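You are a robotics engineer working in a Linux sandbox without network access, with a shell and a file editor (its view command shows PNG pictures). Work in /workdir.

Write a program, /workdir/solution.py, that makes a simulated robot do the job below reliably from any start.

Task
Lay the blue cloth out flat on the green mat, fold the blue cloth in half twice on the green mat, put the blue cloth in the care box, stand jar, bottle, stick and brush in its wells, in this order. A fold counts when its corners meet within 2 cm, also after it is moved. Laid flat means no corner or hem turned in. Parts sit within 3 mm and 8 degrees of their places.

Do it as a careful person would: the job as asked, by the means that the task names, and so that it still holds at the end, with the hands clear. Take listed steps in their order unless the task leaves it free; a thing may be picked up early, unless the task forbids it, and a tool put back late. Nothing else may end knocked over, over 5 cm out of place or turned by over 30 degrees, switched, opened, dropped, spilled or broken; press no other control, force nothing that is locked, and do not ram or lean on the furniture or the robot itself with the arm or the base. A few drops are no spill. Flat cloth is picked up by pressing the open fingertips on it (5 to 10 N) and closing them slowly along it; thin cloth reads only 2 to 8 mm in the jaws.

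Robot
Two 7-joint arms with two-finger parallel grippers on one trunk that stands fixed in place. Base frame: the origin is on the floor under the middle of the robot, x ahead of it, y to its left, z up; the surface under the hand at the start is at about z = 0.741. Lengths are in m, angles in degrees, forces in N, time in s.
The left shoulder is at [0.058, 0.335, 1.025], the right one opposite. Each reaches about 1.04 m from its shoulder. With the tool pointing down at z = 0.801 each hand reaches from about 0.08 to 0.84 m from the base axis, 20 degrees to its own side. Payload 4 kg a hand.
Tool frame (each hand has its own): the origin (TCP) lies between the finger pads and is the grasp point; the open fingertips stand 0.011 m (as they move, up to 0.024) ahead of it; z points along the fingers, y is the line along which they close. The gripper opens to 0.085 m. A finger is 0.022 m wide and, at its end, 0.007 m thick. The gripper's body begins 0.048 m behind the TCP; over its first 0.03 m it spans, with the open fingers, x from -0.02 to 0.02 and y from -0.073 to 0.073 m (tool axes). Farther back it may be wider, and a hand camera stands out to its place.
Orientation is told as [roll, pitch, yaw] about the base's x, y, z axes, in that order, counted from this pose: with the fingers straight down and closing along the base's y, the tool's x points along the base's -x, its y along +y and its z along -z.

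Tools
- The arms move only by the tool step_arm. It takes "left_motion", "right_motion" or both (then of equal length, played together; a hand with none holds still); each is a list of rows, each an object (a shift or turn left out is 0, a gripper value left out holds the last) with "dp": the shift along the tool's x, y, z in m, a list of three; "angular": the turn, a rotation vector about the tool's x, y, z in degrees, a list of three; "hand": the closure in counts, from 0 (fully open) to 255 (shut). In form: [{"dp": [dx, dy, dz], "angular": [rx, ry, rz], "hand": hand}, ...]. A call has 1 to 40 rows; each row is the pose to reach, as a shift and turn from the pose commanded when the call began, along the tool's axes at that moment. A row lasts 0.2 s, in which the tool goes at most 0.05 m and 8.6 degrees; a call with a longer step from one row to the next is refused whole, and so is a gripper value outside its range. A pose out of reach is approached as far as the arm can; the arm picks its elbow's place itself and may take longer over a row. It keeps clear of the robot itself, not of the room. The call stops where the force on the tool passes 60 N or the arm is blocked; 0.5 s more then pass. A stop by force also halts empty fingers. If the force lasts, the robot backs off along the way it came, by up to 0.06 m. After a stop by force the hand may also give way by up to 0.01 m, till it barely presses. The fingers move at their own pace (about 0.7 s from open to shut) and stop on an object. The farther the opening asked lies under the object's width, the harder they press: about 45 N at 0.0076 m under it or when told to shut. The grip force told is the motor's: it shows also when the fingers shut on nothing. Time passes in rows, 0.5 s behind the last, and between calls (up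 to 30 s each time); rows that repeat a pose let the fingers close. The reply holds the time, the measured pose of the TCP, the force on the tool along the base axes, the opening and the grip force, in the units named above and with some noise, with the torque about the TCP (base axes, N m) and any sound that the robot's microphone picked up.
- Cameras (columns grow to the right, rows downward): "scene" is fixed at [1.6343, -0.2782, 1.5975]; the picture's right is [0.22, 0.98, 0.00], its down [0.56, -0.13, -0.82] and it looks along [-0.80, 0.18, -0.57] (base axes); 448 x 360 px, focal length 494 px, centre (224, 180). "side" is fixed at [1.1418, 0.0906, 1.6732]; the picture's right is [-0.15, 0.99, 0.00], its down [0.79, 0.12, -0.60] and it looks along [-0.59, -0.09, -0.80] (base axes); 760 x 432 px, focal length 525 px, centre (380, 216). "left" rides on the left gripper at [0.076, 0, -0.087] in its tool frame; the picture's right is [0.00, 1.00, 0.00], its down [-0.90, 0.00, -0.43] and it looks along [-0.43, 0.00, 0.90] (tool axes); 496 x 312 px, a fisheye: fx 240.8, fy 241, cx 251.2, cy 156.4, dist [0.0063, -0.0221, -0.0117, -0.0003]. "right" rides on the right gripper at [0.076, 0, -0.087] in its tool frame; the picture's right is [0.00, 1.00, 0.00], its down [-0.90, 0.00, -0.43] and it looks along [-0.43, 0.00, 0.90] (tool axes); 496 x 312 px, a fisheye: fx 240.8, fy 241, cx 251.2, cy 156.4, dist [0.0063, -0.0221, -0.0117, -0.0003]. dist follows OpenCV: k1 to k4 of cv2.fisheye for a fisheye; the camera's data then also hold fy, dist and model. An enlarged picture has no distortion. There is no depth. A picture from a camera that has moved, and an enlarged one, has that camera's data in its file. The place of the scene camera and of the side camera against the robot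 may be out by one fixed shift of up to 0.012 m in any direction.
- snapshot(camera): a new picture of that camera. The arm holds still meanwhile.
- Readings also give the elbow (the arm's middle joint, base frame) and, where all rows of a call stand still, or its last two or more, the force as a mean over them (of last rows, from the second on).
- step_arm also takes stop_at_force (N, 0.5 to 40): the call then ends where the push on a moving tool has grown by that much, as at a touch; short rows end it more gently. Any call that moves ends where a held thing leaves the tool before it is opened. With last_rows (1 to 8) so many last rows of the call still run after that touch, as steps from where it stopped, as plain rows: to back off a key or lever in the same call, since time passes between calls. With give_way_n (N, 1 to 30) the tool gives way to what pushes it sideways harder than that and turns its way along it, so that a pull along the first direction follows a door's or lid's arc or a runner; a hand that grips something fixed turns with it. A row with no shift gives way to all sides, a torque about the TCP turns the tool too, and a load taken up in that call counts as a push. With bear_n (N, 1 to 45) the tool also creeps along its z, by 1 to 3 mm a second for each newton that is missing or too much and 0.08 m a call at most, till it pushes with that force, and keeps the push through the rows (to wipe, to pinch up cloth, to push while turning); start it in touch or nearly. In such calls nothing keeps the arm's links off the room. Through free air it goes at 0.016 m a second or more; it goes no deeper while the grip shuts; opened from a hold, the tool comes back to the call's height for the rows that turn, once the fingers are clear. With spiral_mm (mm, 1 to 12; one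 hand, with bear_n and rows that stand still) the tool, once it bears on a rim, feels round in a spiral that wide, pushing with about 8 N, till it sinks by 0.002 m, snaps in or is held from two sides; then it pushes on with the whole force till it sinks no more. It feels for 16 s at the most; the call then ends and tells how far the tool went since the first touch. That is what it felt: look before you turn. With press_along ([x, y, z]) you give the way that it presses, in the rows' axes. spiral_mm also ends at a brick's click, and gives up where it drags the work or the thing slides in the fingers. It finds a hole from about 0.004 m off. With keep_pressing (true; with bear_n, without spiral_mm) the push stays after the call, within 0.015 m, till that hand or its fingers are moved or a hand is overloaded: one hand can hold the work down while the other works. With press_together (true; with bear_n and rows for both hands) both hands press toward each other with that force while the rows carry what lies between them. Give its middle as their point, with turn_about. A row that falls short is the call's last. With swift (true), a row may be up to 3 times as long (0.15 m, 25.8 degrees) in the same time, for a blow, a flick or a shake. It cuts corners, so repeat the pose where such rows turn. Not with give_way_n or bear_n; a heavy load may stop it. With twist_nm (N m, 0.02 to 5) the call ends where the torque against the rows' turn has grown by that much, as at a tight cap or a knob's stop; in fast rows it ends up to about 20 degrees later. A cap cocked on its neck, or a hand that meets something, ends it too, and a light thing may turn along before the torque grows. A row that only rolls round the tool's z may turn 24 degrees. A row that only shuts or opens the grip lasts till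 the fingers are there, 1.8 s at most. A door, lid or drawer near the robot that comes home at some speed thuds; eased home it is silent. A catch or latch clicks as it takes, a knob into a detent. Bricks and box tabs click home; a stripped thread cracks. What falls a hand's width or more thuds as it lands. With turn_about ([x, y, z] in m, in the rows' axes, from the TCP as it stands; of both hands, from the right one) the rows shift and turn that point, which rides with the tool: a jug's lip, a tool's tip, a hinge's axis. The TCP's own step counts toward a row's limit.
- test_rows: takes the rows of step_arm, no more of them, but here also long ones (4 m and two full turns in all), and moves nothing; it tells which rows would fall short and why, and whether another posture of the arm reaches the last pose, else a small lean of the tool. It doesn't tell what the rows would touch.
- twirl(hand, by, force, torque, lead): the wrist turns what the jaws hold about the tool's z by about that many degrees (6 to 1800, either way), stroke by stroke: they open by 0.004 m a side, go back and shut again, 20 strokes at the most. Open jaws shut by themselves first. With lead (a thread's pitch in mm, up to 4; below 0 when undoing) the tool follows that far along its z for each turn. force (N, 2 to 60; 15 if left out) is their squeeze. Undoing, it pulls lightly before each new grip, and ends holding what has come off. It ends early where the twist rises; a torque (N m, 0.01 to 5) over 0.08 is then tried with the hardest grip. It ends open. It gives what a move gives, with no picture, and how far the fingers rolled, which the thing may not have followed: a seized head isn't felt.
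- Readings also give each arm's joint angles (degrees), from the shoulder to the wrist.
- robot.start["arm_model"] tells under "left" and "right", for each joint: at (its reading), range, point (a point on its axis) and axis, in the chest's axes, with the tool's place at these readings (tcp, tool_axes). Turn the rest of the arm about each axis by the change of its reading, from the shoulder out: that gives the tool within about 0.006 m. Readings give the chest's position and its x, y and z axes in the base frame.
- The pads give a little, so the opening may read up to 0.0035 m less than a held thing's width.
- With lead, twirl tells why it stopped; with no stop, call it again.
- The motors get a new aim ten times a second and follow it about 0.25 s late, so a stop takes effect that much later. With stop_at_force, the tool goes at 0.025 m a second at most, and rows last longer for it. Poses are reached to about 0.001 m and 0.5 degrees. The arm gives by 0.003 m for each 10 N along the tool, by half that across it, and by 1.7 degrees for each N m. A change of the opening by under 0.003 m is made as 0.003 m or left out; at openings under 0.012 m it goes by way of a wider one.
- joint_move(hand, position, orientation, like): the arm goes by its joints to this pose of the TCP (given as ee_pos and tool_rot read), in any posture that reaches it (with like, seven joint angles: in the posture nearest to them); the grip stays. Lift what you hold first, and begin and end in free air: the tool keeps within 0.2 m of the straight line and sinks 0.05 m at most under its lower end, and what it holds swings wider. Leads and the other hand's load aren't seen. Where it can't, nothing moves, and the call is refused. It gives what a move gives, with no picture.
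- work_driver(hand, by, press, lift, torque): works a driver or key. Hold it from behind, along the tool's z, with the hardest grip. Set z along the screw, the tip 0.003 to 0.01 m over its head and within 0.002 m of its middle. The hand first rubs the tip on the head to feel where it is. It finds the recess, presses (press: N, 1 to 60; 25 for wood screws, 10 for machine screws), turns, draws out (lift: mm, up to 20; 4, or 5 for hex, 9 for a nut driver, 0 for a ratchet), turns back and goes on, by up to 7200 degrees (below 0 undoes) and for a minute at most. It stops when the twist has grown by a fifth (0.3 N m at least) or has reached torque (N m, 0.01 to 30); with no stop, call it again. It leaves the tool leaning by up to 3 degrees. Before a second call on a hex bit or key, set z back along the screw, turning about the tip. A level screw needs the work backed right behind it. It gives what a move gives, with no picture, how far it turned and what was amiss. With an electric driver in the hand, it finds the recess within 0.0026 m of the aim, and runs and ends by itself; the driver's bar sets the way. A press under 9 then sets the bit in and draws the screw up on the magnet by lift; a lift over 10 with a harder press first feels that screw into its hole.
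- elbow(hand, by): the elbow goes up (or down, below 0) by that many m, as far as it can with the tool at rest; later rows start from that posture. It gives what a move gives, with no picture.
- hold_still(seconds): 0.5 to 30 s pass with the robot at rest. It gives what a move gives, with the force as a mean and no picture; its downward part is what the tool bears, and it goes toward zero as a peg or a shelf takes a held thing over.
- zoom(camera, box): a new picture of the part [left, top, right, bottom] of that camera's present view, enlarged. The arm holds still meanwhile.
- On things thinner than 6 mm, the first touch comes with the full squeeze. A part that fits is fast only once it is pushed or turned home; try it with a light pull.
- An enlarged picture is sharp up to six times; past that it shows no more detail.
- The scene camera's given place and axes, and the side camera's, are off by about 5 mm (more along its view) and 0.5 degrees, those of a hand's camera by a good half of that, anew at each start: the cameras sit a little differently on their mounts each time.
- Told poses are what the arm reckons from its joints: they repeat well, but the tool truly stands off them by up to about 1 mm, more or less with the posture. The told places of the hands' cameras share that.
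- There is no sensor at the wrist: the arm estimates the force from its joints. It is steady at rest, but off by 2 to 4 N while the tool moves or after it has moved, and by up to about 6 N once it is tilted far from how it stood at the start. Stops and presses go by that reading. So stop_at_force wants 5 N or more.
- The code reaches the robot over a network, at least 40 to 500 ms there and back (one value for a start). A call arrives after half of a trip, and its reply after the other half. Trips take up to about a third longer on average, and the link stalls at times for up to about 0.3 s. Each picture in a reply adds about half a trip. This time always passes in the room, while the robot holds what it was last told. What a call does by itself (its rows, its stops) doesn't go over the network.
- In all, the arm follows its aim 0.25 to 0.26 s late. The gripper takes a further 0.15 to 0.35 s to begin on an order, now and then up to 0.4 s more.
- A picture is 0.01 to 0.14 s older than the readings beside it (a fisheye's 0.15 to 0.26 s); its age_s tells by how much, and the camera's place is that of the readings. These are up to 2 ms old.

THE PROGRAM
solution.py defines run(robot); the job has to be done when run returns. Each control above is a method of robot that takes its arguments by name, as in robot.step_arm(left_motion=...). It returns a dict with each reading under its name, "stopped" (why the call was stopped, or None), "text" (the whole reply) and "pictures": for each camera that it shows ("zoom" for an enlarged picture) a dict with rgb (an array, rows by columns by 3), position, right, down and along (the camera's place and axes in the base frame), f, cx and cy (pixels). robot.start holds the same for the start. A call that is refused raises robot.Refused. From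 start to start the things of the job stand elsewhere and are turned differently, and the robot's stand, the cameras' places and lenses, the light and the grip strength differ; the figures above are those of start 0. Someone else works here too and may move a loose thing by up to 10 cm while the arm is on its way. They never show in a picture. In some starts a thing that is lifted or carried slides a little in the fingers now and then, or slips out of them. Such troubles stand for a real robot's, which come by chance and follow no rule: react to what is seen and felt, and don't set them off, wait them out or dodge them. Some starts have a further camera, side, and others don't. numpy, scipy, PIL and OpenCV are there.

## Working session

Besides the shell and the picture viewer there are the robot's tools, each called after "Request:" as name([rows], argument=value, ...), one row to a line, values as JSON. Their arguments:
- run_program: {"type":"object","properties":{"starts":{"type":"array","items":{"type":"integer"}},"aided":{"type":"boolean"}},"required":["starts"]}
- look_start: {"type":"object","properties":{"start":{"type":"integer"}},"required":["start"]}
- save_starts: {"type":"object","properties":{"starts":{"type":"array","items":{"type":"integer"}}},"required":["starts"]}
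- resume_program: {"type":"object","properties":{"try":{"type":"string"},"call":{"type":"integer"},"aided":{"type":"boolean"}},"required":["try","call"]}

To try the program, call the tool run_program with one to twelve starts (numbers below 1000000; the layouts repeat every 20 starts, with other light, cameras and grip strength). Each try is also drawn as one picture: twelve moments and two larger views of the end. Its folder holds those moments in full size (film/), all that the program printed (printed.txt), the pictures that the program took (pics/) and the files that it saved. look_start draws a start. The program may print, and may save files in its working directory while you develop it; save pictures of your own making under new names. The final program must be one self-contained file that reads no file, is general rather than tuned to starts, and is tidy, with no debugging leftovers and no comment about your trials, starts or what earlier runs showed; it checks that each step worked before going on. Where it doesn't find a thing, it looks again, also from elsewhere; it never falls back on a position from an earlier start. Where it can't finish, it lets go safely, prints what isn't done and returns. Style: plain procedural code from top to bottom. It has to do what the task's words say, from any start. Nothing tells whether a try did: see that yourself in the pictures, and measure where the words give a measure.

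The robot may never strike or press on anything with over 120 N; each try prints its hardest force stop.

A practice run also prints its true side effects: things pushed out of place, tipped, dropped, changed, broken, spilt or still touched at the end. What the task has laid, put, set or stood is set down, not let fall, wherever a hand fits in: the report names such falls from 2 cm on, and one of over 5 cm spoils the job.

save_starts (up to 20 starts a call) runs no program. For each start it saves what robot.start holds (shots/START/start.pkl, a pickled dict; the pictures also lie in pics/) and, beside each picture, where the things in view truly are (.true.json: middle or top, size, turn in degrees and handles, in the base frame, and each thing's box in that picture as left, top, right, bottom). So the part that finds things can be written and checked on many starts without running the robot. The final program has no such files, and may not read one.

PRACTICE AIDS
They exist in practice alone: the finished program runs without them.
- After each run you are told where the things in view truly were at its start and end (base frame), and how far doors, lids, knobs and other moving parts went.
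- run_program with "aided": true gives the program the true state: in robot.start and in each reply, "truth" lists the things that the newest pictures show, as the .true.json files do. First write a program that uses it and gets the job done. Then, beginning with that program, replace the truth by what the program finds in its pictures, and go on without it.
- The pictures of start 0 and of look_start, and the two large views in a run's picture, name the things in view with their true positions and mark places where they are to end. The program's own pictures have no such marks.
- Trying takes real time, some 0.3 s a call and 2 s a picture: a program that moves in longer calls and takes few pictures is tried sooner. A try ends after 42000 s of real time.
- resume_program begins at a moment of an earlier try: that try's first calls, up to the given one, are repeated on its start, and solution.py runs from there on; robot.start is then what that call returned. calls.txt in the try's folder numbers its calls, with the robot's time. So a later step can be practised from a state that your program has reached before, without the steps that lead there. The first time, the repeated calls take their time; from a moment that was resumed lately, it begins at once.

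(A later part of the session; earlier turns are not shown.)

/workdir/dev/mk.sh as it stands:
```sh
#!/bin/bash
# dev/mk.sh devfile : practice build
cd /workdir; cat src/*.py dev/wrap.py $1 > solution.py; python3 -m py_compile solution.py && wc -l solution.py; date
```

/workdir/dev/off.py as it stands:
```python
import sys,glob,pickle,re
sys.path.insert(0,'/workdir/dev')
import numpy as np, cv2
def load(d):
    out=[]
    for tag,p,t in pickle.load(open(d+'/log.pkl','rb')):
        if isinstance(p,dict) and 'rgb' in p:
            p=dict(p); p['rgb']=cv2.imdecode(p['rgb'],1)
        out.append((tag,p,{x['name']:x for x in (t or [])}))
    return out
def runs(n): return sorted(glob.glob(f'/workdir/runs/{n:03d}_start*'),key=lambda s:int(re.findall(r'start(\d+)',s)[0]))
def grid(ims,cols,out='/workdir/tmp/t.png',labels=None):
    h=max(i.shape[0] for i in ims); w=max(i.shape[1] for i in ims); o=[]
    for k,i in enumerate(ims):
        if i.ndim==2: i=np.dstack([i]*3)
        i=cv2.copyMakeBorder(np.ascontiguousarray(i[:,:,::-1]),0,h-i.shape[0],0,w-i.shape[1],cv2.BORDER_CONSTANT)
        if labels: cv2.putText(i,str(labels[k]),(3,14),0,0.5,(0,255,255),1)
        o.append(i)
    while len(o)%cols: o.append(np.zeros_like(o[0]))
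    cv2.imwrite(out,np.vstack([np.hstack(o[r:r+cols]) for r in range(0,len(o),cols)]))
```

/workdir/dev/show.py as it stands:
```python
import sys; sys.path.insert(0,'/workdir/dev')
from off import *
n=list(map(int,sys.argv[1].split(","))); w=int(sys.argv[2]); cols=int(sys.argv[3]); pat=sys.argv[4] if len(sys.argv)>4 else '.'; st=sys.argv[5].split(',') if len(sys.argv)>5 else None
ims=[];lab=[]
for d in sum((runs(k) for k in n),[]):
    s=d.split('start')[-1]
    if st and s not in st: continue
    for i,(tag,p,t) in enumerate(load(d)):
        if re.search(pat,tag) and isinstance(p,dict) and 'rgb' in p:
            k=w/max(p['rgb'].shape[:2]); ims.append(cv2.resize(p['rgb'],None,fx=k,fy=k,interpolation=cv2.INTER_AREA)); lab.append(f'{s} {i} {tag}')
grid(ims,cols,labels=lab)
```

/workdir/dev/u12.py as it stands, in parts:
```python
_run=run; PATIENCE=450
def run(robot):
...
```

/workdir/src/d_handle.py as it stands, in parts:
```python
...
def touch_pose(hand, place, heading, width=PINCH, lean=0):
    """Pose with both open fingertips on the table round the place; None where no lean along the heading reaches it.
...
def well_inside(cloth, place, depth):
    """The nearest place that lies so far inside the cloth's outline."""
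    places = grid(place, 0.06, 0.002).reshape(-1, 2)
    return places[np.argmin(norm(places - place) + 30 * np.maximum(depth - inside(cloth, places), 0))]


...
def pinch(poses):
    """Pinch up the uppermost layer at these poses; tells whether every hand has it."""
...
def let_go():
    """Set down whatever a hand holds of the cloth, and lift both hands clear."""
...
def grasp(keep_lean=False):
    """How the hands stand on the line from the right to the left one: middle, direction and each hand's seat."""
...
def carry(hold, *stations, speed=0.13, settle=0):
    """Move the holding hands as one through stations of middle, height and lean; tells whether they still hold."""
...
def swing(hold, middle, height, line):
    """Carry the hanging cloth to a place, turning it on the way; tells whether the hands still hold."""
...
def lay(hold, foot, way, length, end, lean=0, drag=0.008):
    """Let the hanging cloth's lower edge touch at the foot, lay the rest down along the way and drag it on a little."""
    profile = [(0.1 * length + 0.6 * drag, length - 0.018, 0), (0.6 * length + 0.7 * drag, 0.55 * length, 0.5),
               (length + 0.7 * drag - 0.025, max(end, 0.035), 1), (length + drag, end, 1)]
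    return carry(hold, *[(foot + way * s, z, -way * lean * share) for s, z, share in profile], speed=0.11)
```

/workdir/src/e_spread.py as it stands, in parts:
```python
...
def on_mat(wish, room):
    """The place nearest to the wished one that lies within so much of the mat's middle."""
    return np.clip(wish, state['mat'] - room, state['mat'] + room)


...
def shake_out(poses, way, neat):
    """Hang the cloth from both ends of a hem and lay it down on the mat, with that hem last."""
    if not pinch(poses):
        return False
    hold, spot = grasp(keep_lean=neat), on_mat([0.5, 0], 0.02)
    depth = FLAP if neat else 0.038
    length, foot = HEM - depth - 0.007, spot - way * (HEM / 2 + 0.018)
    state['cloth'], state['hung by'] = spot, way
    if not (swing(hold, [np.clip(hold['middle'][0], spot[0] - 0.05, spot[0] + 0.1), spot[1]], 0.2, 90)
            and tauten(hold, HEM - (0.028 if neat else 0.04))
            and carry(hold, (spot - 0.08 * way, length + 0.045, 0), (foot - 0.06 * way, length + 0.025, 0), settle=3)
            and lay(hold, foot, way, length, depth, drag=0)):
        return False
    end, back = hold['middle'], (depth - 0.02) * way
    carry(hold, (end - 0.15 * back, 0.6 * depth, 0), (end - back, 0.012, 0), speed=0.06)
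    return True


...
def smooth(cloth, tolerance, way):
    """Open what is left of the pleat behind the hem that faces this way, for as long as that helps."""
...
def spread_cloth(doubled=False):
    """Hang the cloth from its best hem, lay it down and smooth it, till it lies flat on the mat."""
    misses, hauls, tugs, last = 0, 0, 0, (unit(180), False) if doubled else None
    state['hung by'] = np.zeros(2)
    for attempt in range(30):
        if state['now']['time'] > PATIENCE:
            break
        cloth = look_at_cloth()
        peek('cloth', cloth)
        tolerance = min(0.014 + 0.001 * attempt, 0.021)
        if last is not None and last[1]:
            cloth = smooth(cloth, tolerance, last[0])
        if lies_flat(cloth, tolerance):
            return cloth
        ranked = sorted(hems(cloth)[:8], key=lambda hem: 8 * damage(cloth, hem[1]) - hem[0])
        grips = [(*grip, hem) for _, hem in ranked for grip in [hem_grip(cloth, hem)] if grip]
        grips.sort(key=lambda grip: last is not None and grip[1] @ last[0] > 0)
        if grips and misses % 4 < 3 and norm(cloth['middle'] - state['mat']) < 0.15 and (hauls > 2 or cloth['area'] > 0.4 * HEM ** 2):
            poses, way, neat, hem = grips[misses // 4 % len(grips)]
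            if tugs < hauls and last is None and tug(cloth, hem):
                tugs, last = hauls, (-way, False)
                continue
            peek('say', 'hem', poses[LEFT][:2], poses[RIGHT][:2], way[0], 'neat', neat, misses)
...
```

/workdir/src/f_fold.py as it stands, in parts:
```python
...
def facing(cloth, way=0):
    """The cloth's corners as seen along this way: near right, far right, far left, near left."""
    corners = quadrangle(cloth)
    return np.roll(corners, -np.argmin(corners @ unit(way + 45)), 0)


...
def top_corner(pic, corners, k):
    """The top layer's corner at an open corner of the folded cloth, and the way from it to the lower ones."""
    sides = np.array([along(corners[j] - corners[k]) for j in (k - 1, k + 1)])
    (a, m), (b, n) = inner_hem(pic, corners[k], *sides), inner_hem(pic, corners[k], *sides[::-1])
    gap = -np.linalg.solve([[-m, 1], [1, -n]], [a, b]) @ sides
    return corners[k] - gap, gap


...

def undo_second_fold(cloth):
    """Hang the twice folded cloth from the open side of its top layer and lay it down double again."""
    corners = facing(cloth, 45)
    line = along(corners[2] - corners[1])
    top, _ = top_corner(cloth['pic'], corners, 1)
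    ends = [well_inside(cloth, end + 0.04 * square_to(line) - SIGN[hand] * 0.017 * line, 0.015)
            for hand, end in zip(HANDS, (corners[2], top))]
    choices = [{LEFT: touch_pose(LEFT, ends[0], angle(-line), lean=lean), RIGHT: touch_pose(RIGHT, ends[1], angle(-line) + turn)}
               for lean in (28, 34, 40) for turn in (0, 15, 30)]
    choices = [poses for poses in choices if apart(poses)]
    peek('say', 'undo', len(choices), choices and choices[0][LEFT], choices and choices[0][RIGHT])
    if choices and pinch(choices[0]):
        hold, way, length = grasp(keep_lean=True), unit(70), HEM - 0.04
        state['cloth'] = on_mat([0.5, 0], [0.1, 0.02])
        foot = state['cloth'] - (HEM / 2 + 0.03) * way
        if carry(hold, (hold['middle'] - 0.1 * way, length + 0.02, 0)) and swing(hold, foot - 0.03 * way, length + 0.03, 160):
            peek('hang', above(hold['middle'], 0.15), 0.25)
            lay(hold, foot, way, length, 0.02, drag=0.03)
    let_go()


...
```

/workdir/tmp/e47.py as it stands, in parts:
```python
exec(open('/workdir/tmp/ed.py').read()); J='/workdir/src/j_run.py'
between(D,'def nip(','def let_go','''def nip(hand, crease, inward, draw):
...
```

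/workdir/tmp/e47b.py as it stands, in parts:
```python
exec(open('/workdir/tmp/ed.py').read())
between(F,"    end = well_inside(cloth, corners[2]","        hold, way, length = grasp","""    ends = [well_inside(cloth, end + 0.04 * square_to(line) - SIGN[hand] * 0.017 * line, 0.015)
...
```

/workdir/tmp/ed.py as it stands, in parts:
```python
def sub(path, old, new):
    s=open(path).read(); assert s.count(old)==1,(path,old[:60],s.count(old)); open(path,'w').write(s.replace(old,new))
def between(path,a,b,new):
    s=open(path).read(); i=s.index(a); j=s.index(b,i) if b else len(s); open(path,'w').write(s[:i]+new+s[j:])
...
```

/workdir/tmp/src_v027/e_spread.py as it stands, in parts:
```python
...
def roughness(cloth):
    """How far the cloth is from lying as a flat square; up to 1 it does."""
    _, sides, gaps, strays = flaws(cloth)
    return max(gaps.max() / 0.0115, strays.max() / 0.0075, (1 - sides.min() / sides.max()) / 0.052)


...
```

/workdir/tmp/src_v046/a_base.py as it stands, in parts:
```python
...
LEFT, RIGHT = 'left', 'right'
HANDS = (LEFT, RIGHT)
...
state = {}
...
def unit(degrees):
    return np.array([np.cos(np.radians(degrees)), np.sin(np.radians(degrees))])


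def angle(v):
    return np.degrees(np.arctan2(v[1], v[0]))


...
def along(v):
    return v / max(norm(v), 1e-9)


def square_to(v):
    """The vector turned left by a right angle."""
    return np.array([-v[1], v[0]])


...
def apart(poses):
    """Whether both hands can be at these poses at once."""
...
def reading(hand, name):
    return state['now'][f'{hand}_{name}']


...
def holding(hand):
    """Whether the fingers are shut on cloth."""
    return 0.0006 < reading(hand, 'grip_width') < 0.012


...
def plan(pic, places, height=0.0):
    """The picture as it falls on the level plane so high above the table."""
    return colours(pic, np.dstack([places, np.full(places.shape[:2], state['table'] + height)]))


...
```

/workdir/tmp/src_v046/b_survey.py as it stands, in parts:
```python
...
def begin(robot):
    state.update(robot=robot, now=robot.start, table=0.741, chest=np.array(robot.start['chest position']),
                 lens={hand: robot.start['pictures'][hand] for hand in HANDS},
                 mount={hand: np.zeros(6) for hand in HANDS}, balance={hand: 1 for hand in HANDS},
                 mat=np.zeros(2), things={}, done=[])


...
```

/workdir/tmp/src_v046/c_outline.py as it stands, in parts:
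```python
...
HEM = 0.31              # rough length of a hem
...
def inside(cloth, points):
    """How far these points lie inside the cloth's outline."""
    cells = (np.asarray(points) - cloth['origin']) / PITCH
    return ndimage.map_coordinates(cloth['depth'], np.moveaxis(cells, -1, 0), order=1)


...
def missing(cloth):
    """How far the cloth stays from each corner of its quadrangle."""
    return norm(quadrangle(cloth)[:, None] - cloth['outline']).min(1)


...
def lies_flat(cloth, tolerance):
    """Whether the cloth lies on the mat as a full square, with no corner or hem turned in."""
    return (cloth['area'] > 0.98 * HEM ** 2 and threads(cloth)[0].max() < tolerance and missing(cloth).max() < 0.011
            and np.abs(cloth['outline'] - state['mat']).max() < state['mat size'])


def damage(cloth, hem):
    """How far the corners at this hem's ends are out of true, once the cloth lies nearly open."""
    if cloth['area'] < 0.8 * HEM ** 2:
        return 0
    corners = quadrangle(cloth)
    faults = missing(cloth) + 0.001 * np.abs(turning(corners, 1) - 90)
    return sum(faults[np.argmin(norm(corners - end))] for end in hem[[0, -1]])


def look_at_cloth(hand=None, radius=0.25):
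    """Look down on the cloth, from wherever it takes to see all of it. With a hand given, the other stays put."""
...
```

```bash
cd /workdir; for s in 101 103 104 105 106 108 109 110 113 117 119; do echo -n "$s "; grep -A1 " undo " runs/047_start$s/notes.txt | tail -1 | cut -c1-80; done; grep "undo_second\|fold/carry\|fold/swing" runs/047_start103/steps.txt | cut -c1-130 | head -5; python3 dev/show.py 047 215 6 'hang' 101,103,104,105,106,108,109,110,113,117,119; sed -n '/UNDONE/,$p' runs/047_start110/notes.txt | head -8 | cut -c1-150
```

```text
101 271.8 pinch ('l', 0.0017, 39.9) ('r', 0.002, 39.7)
103 231.5 pinch ('l', 0.005, 20.7) ('r', 0.002, 20.8)
104 339.8 pinch ('l', 0.0023, 23.3) ('r', 0.002, 24.0)
105 235.6 pinch ('l', 0.0015, 41.0) ('r', 0.0019, 40.6)
106 318.3 pinch ('l', 0.0007, 0.0) ('r', 0.002, 39.6)
108 233.1 pinch ('l', 0.004, 4.2) ('r', 0.0019, 27.9)
109 256.2 pinch ('l', 0.0033, 13.5) ('r', 0.0017, 5.3)
110 340.7 pinch ('l', 0.0015, 35.0) ('r', 0.0013, 6.0)
113 326.3 pinch ('l', 0.0024, 43.7) ('r', 0.002, 43.8)
117 209.6 pinch ('l', 0.0036, 5.6) ('r', 0.0021, 34.6)
119 253.6 pinch ('l', 0.0036, 5.5) ('r', 0.0022, 11.4)
136 234.8 step_arm undo_second_fold/carry L[0.5382, -0.0094, 1.0514] 0.005 R[0.635, -0.1045, 1.0546] 0.002 e-0.2141 j[40, 20, 11, 
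137 238.0 step_arm undo_second_fold/swing L[0.3571, -0.206, 1.0603] 0.005 R[0.4848, -0.2532, 1.0635] 0.002 e-0.3109 j[85, 30, 23, 
140 244.2 step_arm undo_second_fold/let_go L[0.4701, 0.1022, 0.774] 0.005 R[0.5976, 0.0559, 0.7766] 0.002 e-0.1151 j[46, 39, 18, 3
359.5 UNDONE (0.47, [85, 233, 244, 223, 270, 106]) [[-119, 15], [-88, 94], [113, -2], [93, -106]]
362.3 cloth (0.47, [85, 233, 244, 223, 270, 106]) sides [141, 304, 202, 260] gaps [9, 2, 47, 2] slack 176
362.3 hem [0.6506, 0.0114] [0.5487, -0.1983] 1.0 neat True 0
379.1 pinch ('l', 0.0028, 34.7) ('r', 0.0024, 6.4)
383.9 taut 0.0482 0.2325 [0.5, -2.2, -0.2] 0.0028 0.0024
403.6 cloth (0.32, [36, 220, 182, 222, 211, 180]) sides [69, 272, 184, 323] gaps [42, 22, 55, 12] slack 236
403.6 threads [236.0, 221.0, 215.0, 208.0, 201.0, 175.0, 152.0, 153.0, 154.0]
403.6 haul
```

View /workdir/tmp/t.png

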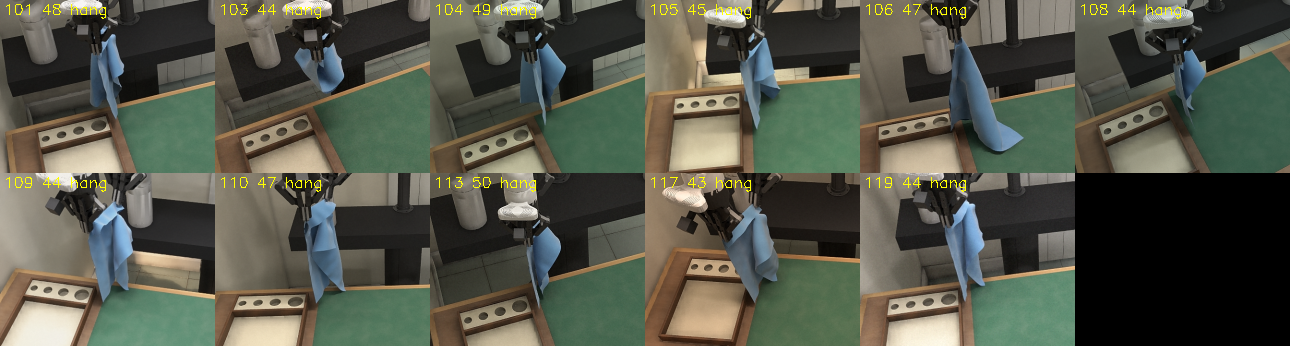

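```bash
cd /workdir; cat > tmp/e48.py <<'E'
exec(open('/workdir/tmp/ed.py').read()); J='/workdir/src/j_run.py'
sub(A,'0.0006 < reading','0.0009 < reading')
sub(C,'def damage(cloth, hem):','''def roughness(cloth, hem):
    """How sharply the shading changes on the band behind this hem."""
    band = hem[5:-5, None] + np.arange(0.012, 0.075, 0.002)[:, None] * square_to(along(hem[-1] - hem[0]))
    shade = ndimage.gaussian_filter(np.log(plan(cloth['pic'], band).sum(-1) + 10), 1)
    return np.percentile(np.hypot(*np.gradient(shade)) * (inside(cloth, band) > 0.008), 95)


def damage(cloth, hem):''')
sub(C,"missing(cloth).max() < 0.011\n","missing(cloth).max() < 0.7 * tolerance\n")
sub(E,"key=lambda hem: 8 * damage(cloth, hem[1]) - hem[0])","key=lambda hem: 8 * (damage(cloth, hem[1]) + roughness(cloth, hem[1])) - hem[0])")
sub(E,'''        tolerance = min(0.014 + 0.001 * attempt, 0.021)
        if last is not None and last[1]:
            cloth = smooth(cloth, tolerance, last[0])
        if lies_flat(cloth, tolerance):''','''        if last is not None and last[1]:
            cloth = smooth(cloth, 0.016, last[0])
        if lies_flat(cloth, min(0.014 + 0.002 * state['hangs'], 0.021)):''')
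sub(E,"    state['cloth'], state['hung by'] = spot, way\n","    state.update({'cloth': spot, 'hung by': way, 'hangs': state['hangs'] + 1})\n")
sub(B,"mat=np.zeros(2), things={}, done=[])","mat=np.zeros(2), hangs=0, things={}, done=[])")
between(F,'def undo_second_fold','def tow','''def take_open_side(cloth, inset):
    """Pinch the top of the twice folded cloth at both ends of its open side; tells whether the hands have just that."""
    corners = facing(cloth, 45)
    line = along(corners[2] - corners[1])
    ends = corners[2] - inset * line, top_corner(cloth['pic'], corners, 1)[0] + 0.017 * line
    left, right = (well_inside(cloth, end + 0.04 * square_to(line), 0.015) for end in ends)
    choices = [{LEFT: touch_pose(LEFT, left, angle(-line), lean=lean), RIGHT: touch_pose(RIGHT, right, angle(-line) + turn)}
               for lean in (28, 34, 40) for turn in (0, 15, 30)]
    choices = [poses for poses in choices if apart(poses)]
    return len(choices) > 0 and pinch(choices[0]) and max(reading(hand, 'grip_width') for hand in HANDS) < 0.0046


def undo_second_fold(cloth):
    """Hang the twice folded cloth from the open side of its top layer and lay it down double again."""
    for inset in (0.017, 0.022, 0.027):
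        if take_open_side(cloth, inset):
            hold, way, length = grasp(keep_lean=True), unit(70), HEM - 0.04
            state['cloth'] = on_mat([0.52, 0], [0.07, 0.02])
            foot = state['cloth'] - (HEM / 2 + 0.03) * way
            if (carry(hold, (hold['middle'] - 0.1 * way, length + 0.02, 0))
                    and swing(hold, foot - 0.03 * way, length + 0.03, 160)):
                lay(hold, foot, way, length, 0.02, drag=0.03)
            break
        let_go()
        cloth = look_at_cloth(radius=0.16)
    let_go()


''')
E
python3 tmp/e48.py; cat dev/u12.py; sed -i 's/_run=run; PATIENCE=450/_run=run; PATIENCE=600/' dev/wrap.py; bash dev/mk.sh dev/u12.py; for k in 0 10; do rm -f tmp/notes.txt; timeout 280 python3 dev/fake.py $k 2>&1 | tail -5 | cut -c1-200; done; cat src/i_things.py
```

```text
_run=run; PATIENCE=450
def run(robot):
    try: _run(Logged(robot))
    except Exception as e:
        import traceback; print('CRASH',state['now']['time'],traceback.format_exc()[-500:])
    print('done',state['done'],'wall',DEV.get('wall'))
1979 solution.py
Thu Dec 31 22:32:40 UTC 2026
done ['jar', 'bottle', 'stick', 'brush'] wall (0.174, 309.2)
calls 176 time 336
done ['jar', 'bottle', 'stick', 'brush'] wall (0.223, 342.9)
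calls 189 time 370

# ---------------------------------------------------------------- standing the things in their wells

HOLD = 0.031            # fingertips above the foot of a standing thing
LEEWAY = 0.018          # opening beyond a thing's width
SLANT = 55              # lean of the hand that takes a lying thing to set it up
LOW = 0.016             # its fingertips from that thing's foot


def relay():
    """The place on the mat where things pass from hand to hand."""
    return on_mat([0.49, state['mat'][1] - 0.02], 0.15)


def note_things(pic, centre, half):
    """Take down where the picture shows the things that are not in their wells yet; tells which it shows."""
    fits = {name: find_thing(pic, name, centre, half) for name in THINGS if name not in state['done']}
    found = {name: (place, turn) for name, (merit, place, turn) in fits.items()
             if (merit > 0.47 or merit > 0.33 and norm(state['things'].get(name, [place])[0] - place) < 0.015)
             and not any(other > merit and norm(there - place) < 0.02 for other, there, _ in fits.values())}
    peek('say', 'fits', *[(name, round(float(m), 2), turn, off_truth(name, p)) for name, (m, p, turn) in fits.items() if m > 0.3])
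    state['things'].update(found)
    return found


def room(name, places, heading, extent):
    """The least gap between the other things and an oblong of this extent at any of these places."""
    axes = np.array([unit(heading), unit(heading + 90)])
    return min([norm(np.maximum(np.abs((there - np.atleast_2d(places)) @ axes.T) - extent, 0)).min()
                - (width_of(other) if turn is None else height_of(other)) / 2
                for other, (there, turn) in state['things'].items() if other != name] + [0.02])


def hold_pose(hand, name, place, heading, lean=0, foot=0.0):
    """Pose that holds the thing standing at this place."""
    q = make_pose(hand, above(place, foot + HOLD + 0.012), heading, lean * unit(heading))
    return backed(q, tips_ahead(width_of(name)) - TIP - 0.012)


def roomy_pose(hand, name, place):
    """The hold on a standing thing that also reaches the relay place and leaves the fingers most room, if any."""
    best, choice = -np.inf, None
    for heading in bearing(hand, place) + np.arange(-90, 91, 10):
        leans = [lean for lean in sorted(range(-39, 40, 3), key=abs)
                 if all(within_reach(hand, hold_pose(hand, name, p, heading, lean)) for p in (place, relay()))]
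        if leans:
            merit = room(name, place, heading, [0.014, (width_of(name) + LEEWAY) / 2 + 0.02])
            merit -= 0.0005 * abs(leans[0]) + 0.00002 * abs(heading - bearing(hand, place))
            if merit > best:
                best, choice = merit, hold_pose(hand, name, place, heading, leans[0], ground(place))
    return choice


def has(hand, name):
    return abs(reading(hand, 'grip_width') - width_of(name)) < 0.005


def take(hand, name, q):
    """Come down round the thing and shut the fingers on it; tells whether they have it."""
    lying = state['things'][name][1] is not None
    go(hand, raised(hand, q, width_of(name) + 0.01 if lying else height_of(name) - HOLD + 0.01), speed=0.1)
    if not go(hand, q, speed=0.05, stop_at_force=8):
        if not lying or pose(hand)[2] > q[2] + 0.016:
            return False
        go(hand, shifted(pose(hand), 0, 0, 0.004), speed=0.05)
    set_grip([hand], 0)
    peek('say', 'take', hand, name, reading(hand, 'grip_width'), pose(hand)[2] - q[2], off_truth(name, q))
    return has(hand, name)


def release(hand, name):
    set_grip([hand], width_of(name) + 0.01)
    go(hand, backed(pose(hand), 0.065), speed=0.12)


def bring(hand, name, goal):
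    """Carry the thing low to a pose, round the other things or else over them; tells whether it is still held."""
    start, lying = pose(hand), state['things'][name][1] is not None
    extent = [0.055, 0.055] if lying else [width_of(name) / 2, width_of(name) / 2 + 0.016]
    vias = [start[:2] + far * unit(way) for far in (0.002, 0.05, 0.1, 0.2) for way in range(0, 360, 15)]
    vias = [via for via in vias if on_table(via) and 0.005 < room(
        name, np.vstack([np.linspace(start[:2], via, 20), np.linspace(via, goal[:2], 40)]), start[3], extent)]
    via = min(vias, key=lambda via: norm(via - start[:2]) + norm(goal[:2] - via), default=start[:2])
    boxed = any(ground(place) for place in np.linspace(start[:2], via, 5)) or ground(goal[:2])
    up = shifted(start, 0, 0, (0.095 if not vias else BOX_WALL + 0.016 if boxed else 0.02) - ground(start[:2]))
    go(hand, up, np.r_[via, up[2:]], np.r_[goal[:2], max(goal[2], up[2]), goal[3:]], goal, speed=0.15, settle=1)
    return has(hand, name)


def set_down(hand, name, q):
    if bring(hand, name, shifted(q, 0, 0, 0.014)):
        go(hand, shifted(q, 0, 0, -0.002), speed=0.015, stop_at_force=6)


def pass_on(hand, name):
    """Stand the thing on the relay place."""
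    q = pose(hand)
    set_down(hand, name, hold_pose(hand, name, relay(), q[3], q[4:] @ unit(q[3]), 0.001))


def turn_round(hand, name):
    """Lay the lying thing on the relay place, square to the right arm."""
    q, out = pose(hand), bearing(hand, relay())
    heading = out + wrap(2 * (bearing(RIGHT, relay()) + 90 - out)) / 2
    lean = (q[4:] @ unit(q[3])) * unit(heading)
    set_down(hand, name, make_pose(hand, above(relay(), 0.003 + 0.0002 * norm(lean)), heading, lean))


def set_upright(hand, name):
    """Swing the lying thing up by a right angle and stand it on the mat."""
    q = pose(hand)
    end = np.r_[above(q, LOW), q[3], (SLANT - 90) * unit(q[3])]
    go(hand, shifted(q, 0, 0, 0.025), shifted(end, 0, 0, 0.025), shifted(end, 0, 0, 0.012), speed=0.1)
    if has(hand, name):
        go(hand, shifted(end, 0, 0, -0.008), speed=0.012, stop_at_force=5)


def seat(name):
    """Feel the held thing down into its well; tells whether it went in."""
    q = hold_pose(RIGHT, name, state['wells'][name], pose(RIGHT)[3], foot=WELL_FLOOR)
    depth = WELL_TOP - WELL_FLOOR
    if not go(RIGHT, shifted(q, 0, 0, depth + 0.018), speed=0.1, settle=2):
        return False
    go(RIGHT, shifted(q, 0, 0, depth + 0.012), speed=0.03, settle=1)
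    peek('say', 'aim', name, pose(RIGHT)[:2] - q[:2], off_truth(name, q), well_error(name))
    go(RIGHT, shifted(q, 0, 0, -0.002), speed=0.012, stop_at_force=6)
    peek('say', 'down', pose(RIGHT)[:3] - q[:3], reading(RIGHT, 'contact_force'))
    if has(RIGHT, name) and pose(RIGHT)[2] > q[2] + depth - 0.007:
        step({RIGHT: [pose(RIGHT)] * 2}, bear_n=8, spiral_mm=3)
        peek('say', 'spiral', pose(RIGHT)[:3] - q[:3], state['now']['stopped'])
    return has(RIGHT, name) and pose(RIGHT)[2] < q[2] + depth - 0.007


def look_at_well(name):
    """From beside the well, take down where it is now; tells by how much it has moved, or None if it is not seen."""
    well = state['wells'][name]
    for radius, half in ((0.05, 0.03), (0.3, 0.15)):
        pic = close_up(RIGHT, above(well, WELL_TOP), radius)
        place = find_well(pic, name, well, half)
        if place is not None:
            shift = centred(pic, place, WELLS[name], WELL_TOP) - well
            state['wells'] = {other: there + shift for other, there in state['wells'].items()}
            state['things'].update({other: (state['wells'][other], None) for other in state['done']})
            peek('say', 'well', radius, shift)
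            return norm(shift)
    return None


def put_in_well(hand, name):
    """Centre the held thing by a second, crosswise grip, bring it beside its well, look, and put it in."""
    out, height = compartment()[1], BOX_WALL + 0.016
    q = make_pose(hand, [*state['things'][name][0], pose(hand)[2]], angle(out) + 90)
    set_grip([hand], width_of(name) + 0.01)
    go(hand, q, spin=80, speed=0.1, settle=1)
    set_grip([hand], 0)
    if not has(hand, name):
        return
    raise_elbows([hand])
    beside = 0.065 * out - 0.01 * square_to(out)
    for _ in range(3):
        if not bring(hand, name, hold_pose(hand, name, state['wells'][name] + beside, q[3], foot=height)):
            return
        moved = look_at_well(name)
        if moved is None:
            break
        if moved < 0.02:
            if seat(name) or not has(hand, name):
                return
            go(hand, *[hold_pose(hand, name, place, q[3], foot=height)
                       for place in (pose(hand), state['wells'][name] + beside)], speed=0.08)
            break
    pass_on(hand, name)


def in_well(name):
    """Whether the right hand, from over the well, sees the thing's top right above it."""
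    well, (top, radius, _) = state['wells'][name], THINGS[name][-1]
    travel({RIGHT: hold_pose(RIGHT, name, well, pose(RIGHT)[3], foot=0.085)}, {RIGHT: 0.06}, settle=1, height=0.11)
    pic = close_up(RIGHT, above(well, 0.05), 0.06)
    place = centred(pic, well, radius, WELL_FLOOR + top)
    places = grid(well, 0.045, CELL)
    fill = band_maps(plan(pic, places, WELL_FLOOR + top), name)[len(THINGS[name])][norm(places - well) < 0.7 * radius].mean()
    peek('say', 'in well', name, fill, place - well, off_truth(name, well))
    return fill > 0.5 and norm(place - well) < 0.005


def next_move(name):
    """The hand that is to take the thing, its pose (None if it cannot reach) and what it is to do with it."""
    place, turn = state['things'][name]
    hand = RIGHT if place[1] < relay()[1] + 0.06 else LEFT
    if turn is None:
        q = hold_pose(RIGHT, name, place, 0, foot=ground(place))
        if room(name, place, 0, [0.05, 0.05]) > 0.01 and within_reach(RIGHT, shifted(q, 0, 0, 0.1)):
            return RIGHT, q, put_in_well
        return hand, roomy_pose(hand, name, place), pass_on
    foot, out = place - unit(turn) * height_of(name) / 2, bearing(hand, place)
    q = make_pose(RIGHT, above(foot + LOW * unit(turn), PAD), turn + 180, -SLANT * unit(turn))
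    if norm(place - relay()) < 0.08 and abs(abs(q[3] - bearing(RIGHT, place)) - 90) < 25 and within_reach(RIGHT, q):
        return RIGHT, q, set_upright
    tip = above(foot + 0.026 * unit(turn), max(ground(place) - 0.006, 0.003))
    return hand, reaching(hand, tip, out + wrap(2 * (turn - out)) / 2), turn_round


def reach_over(name):
    """Bring an open hand over the thing, searching for it if need be; tells the next move, or None."""
    hint, searches = state['things'].get(name, [state['mat'] + [0, 0.3]])[0], 0
    for _ in range(20):
        if name not in state['things']:
            note_things(*look_round(hint, searches), 0.25)
            searches += 1
            continue
        place, turn = state['things'][name]
        hand, q, action = next_move(name)
        if q is None:
            return None
        hover = raised(hand, q, 0.075) if turn is None else reaching(hand, above(place, 0.11), q[3])
        other = LEFT if hand == RIGHT else RIGHT
        opening = width_of(name) + LEEWAY + (0 if turn is None else 0.006)
        travel({hand: hover, other: rest_pose(other)}, grip={hand: opening}, settle=2, height=0.13)
        pic = close_up(hand, above(place, 0.03), 0.3)
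        if name not in note_things(pic, place, 0.16):
            del state['things'][name]
            continue
        seen, lying = state['things'][name]
        if lying is None:
            top, radius, _ = THINGS[name][-1]
            seen = centred(pic, seen, radius, ground(seen) + top)
            state['things'][name] = seen, None
        if norm(seen - place) < 0.015 and (lying is None) == (turn is None) and abs(wrap((lying or 0) - (turn or 0))) < 15:
            raise_elbows([hand])
            return hand, shifted(q, *(seen - place)), action
    return None


def stand_in_well(name):
    """Work the thing, wherever and however it lies, into the right hand and from there into its well."""
    for _ in range(14):
        found = reach_over(name)
        if found is None:
            break
        hand, q, action = found
        if take(hand, name, q):
            action(hand, name)
        release(hand, name)
        state['things'][name] = backed(pose(hand), -0.065)[:2], None
        if action == put_in_well and norm(pose(hand)[:2] - state['wells'][name]) < 0.08 and in_well(name):
            state['things'][name] = state['wells'][name], None
            state['done'].append(name)
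            return
    raise Trouble(f'the {name} could not be stood in its well')
```

```bash
cd /workdir; sed -i 's/PATIENCE=450/PATIENCE=600/' dev/u12.py; tail -3 dev/wrap.py | head -1; grep -c "_run=run" dev/wrap.py dev/u12.py; cp -r src tmp/src_v048; bash dev/mk.sh dev/u12.py
```

```text
    if truth('blue cloth') is None: return None
dev/wrap.py:0
dev/u12.py:1
1979 solution.py
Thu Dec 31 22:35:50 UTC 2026
```

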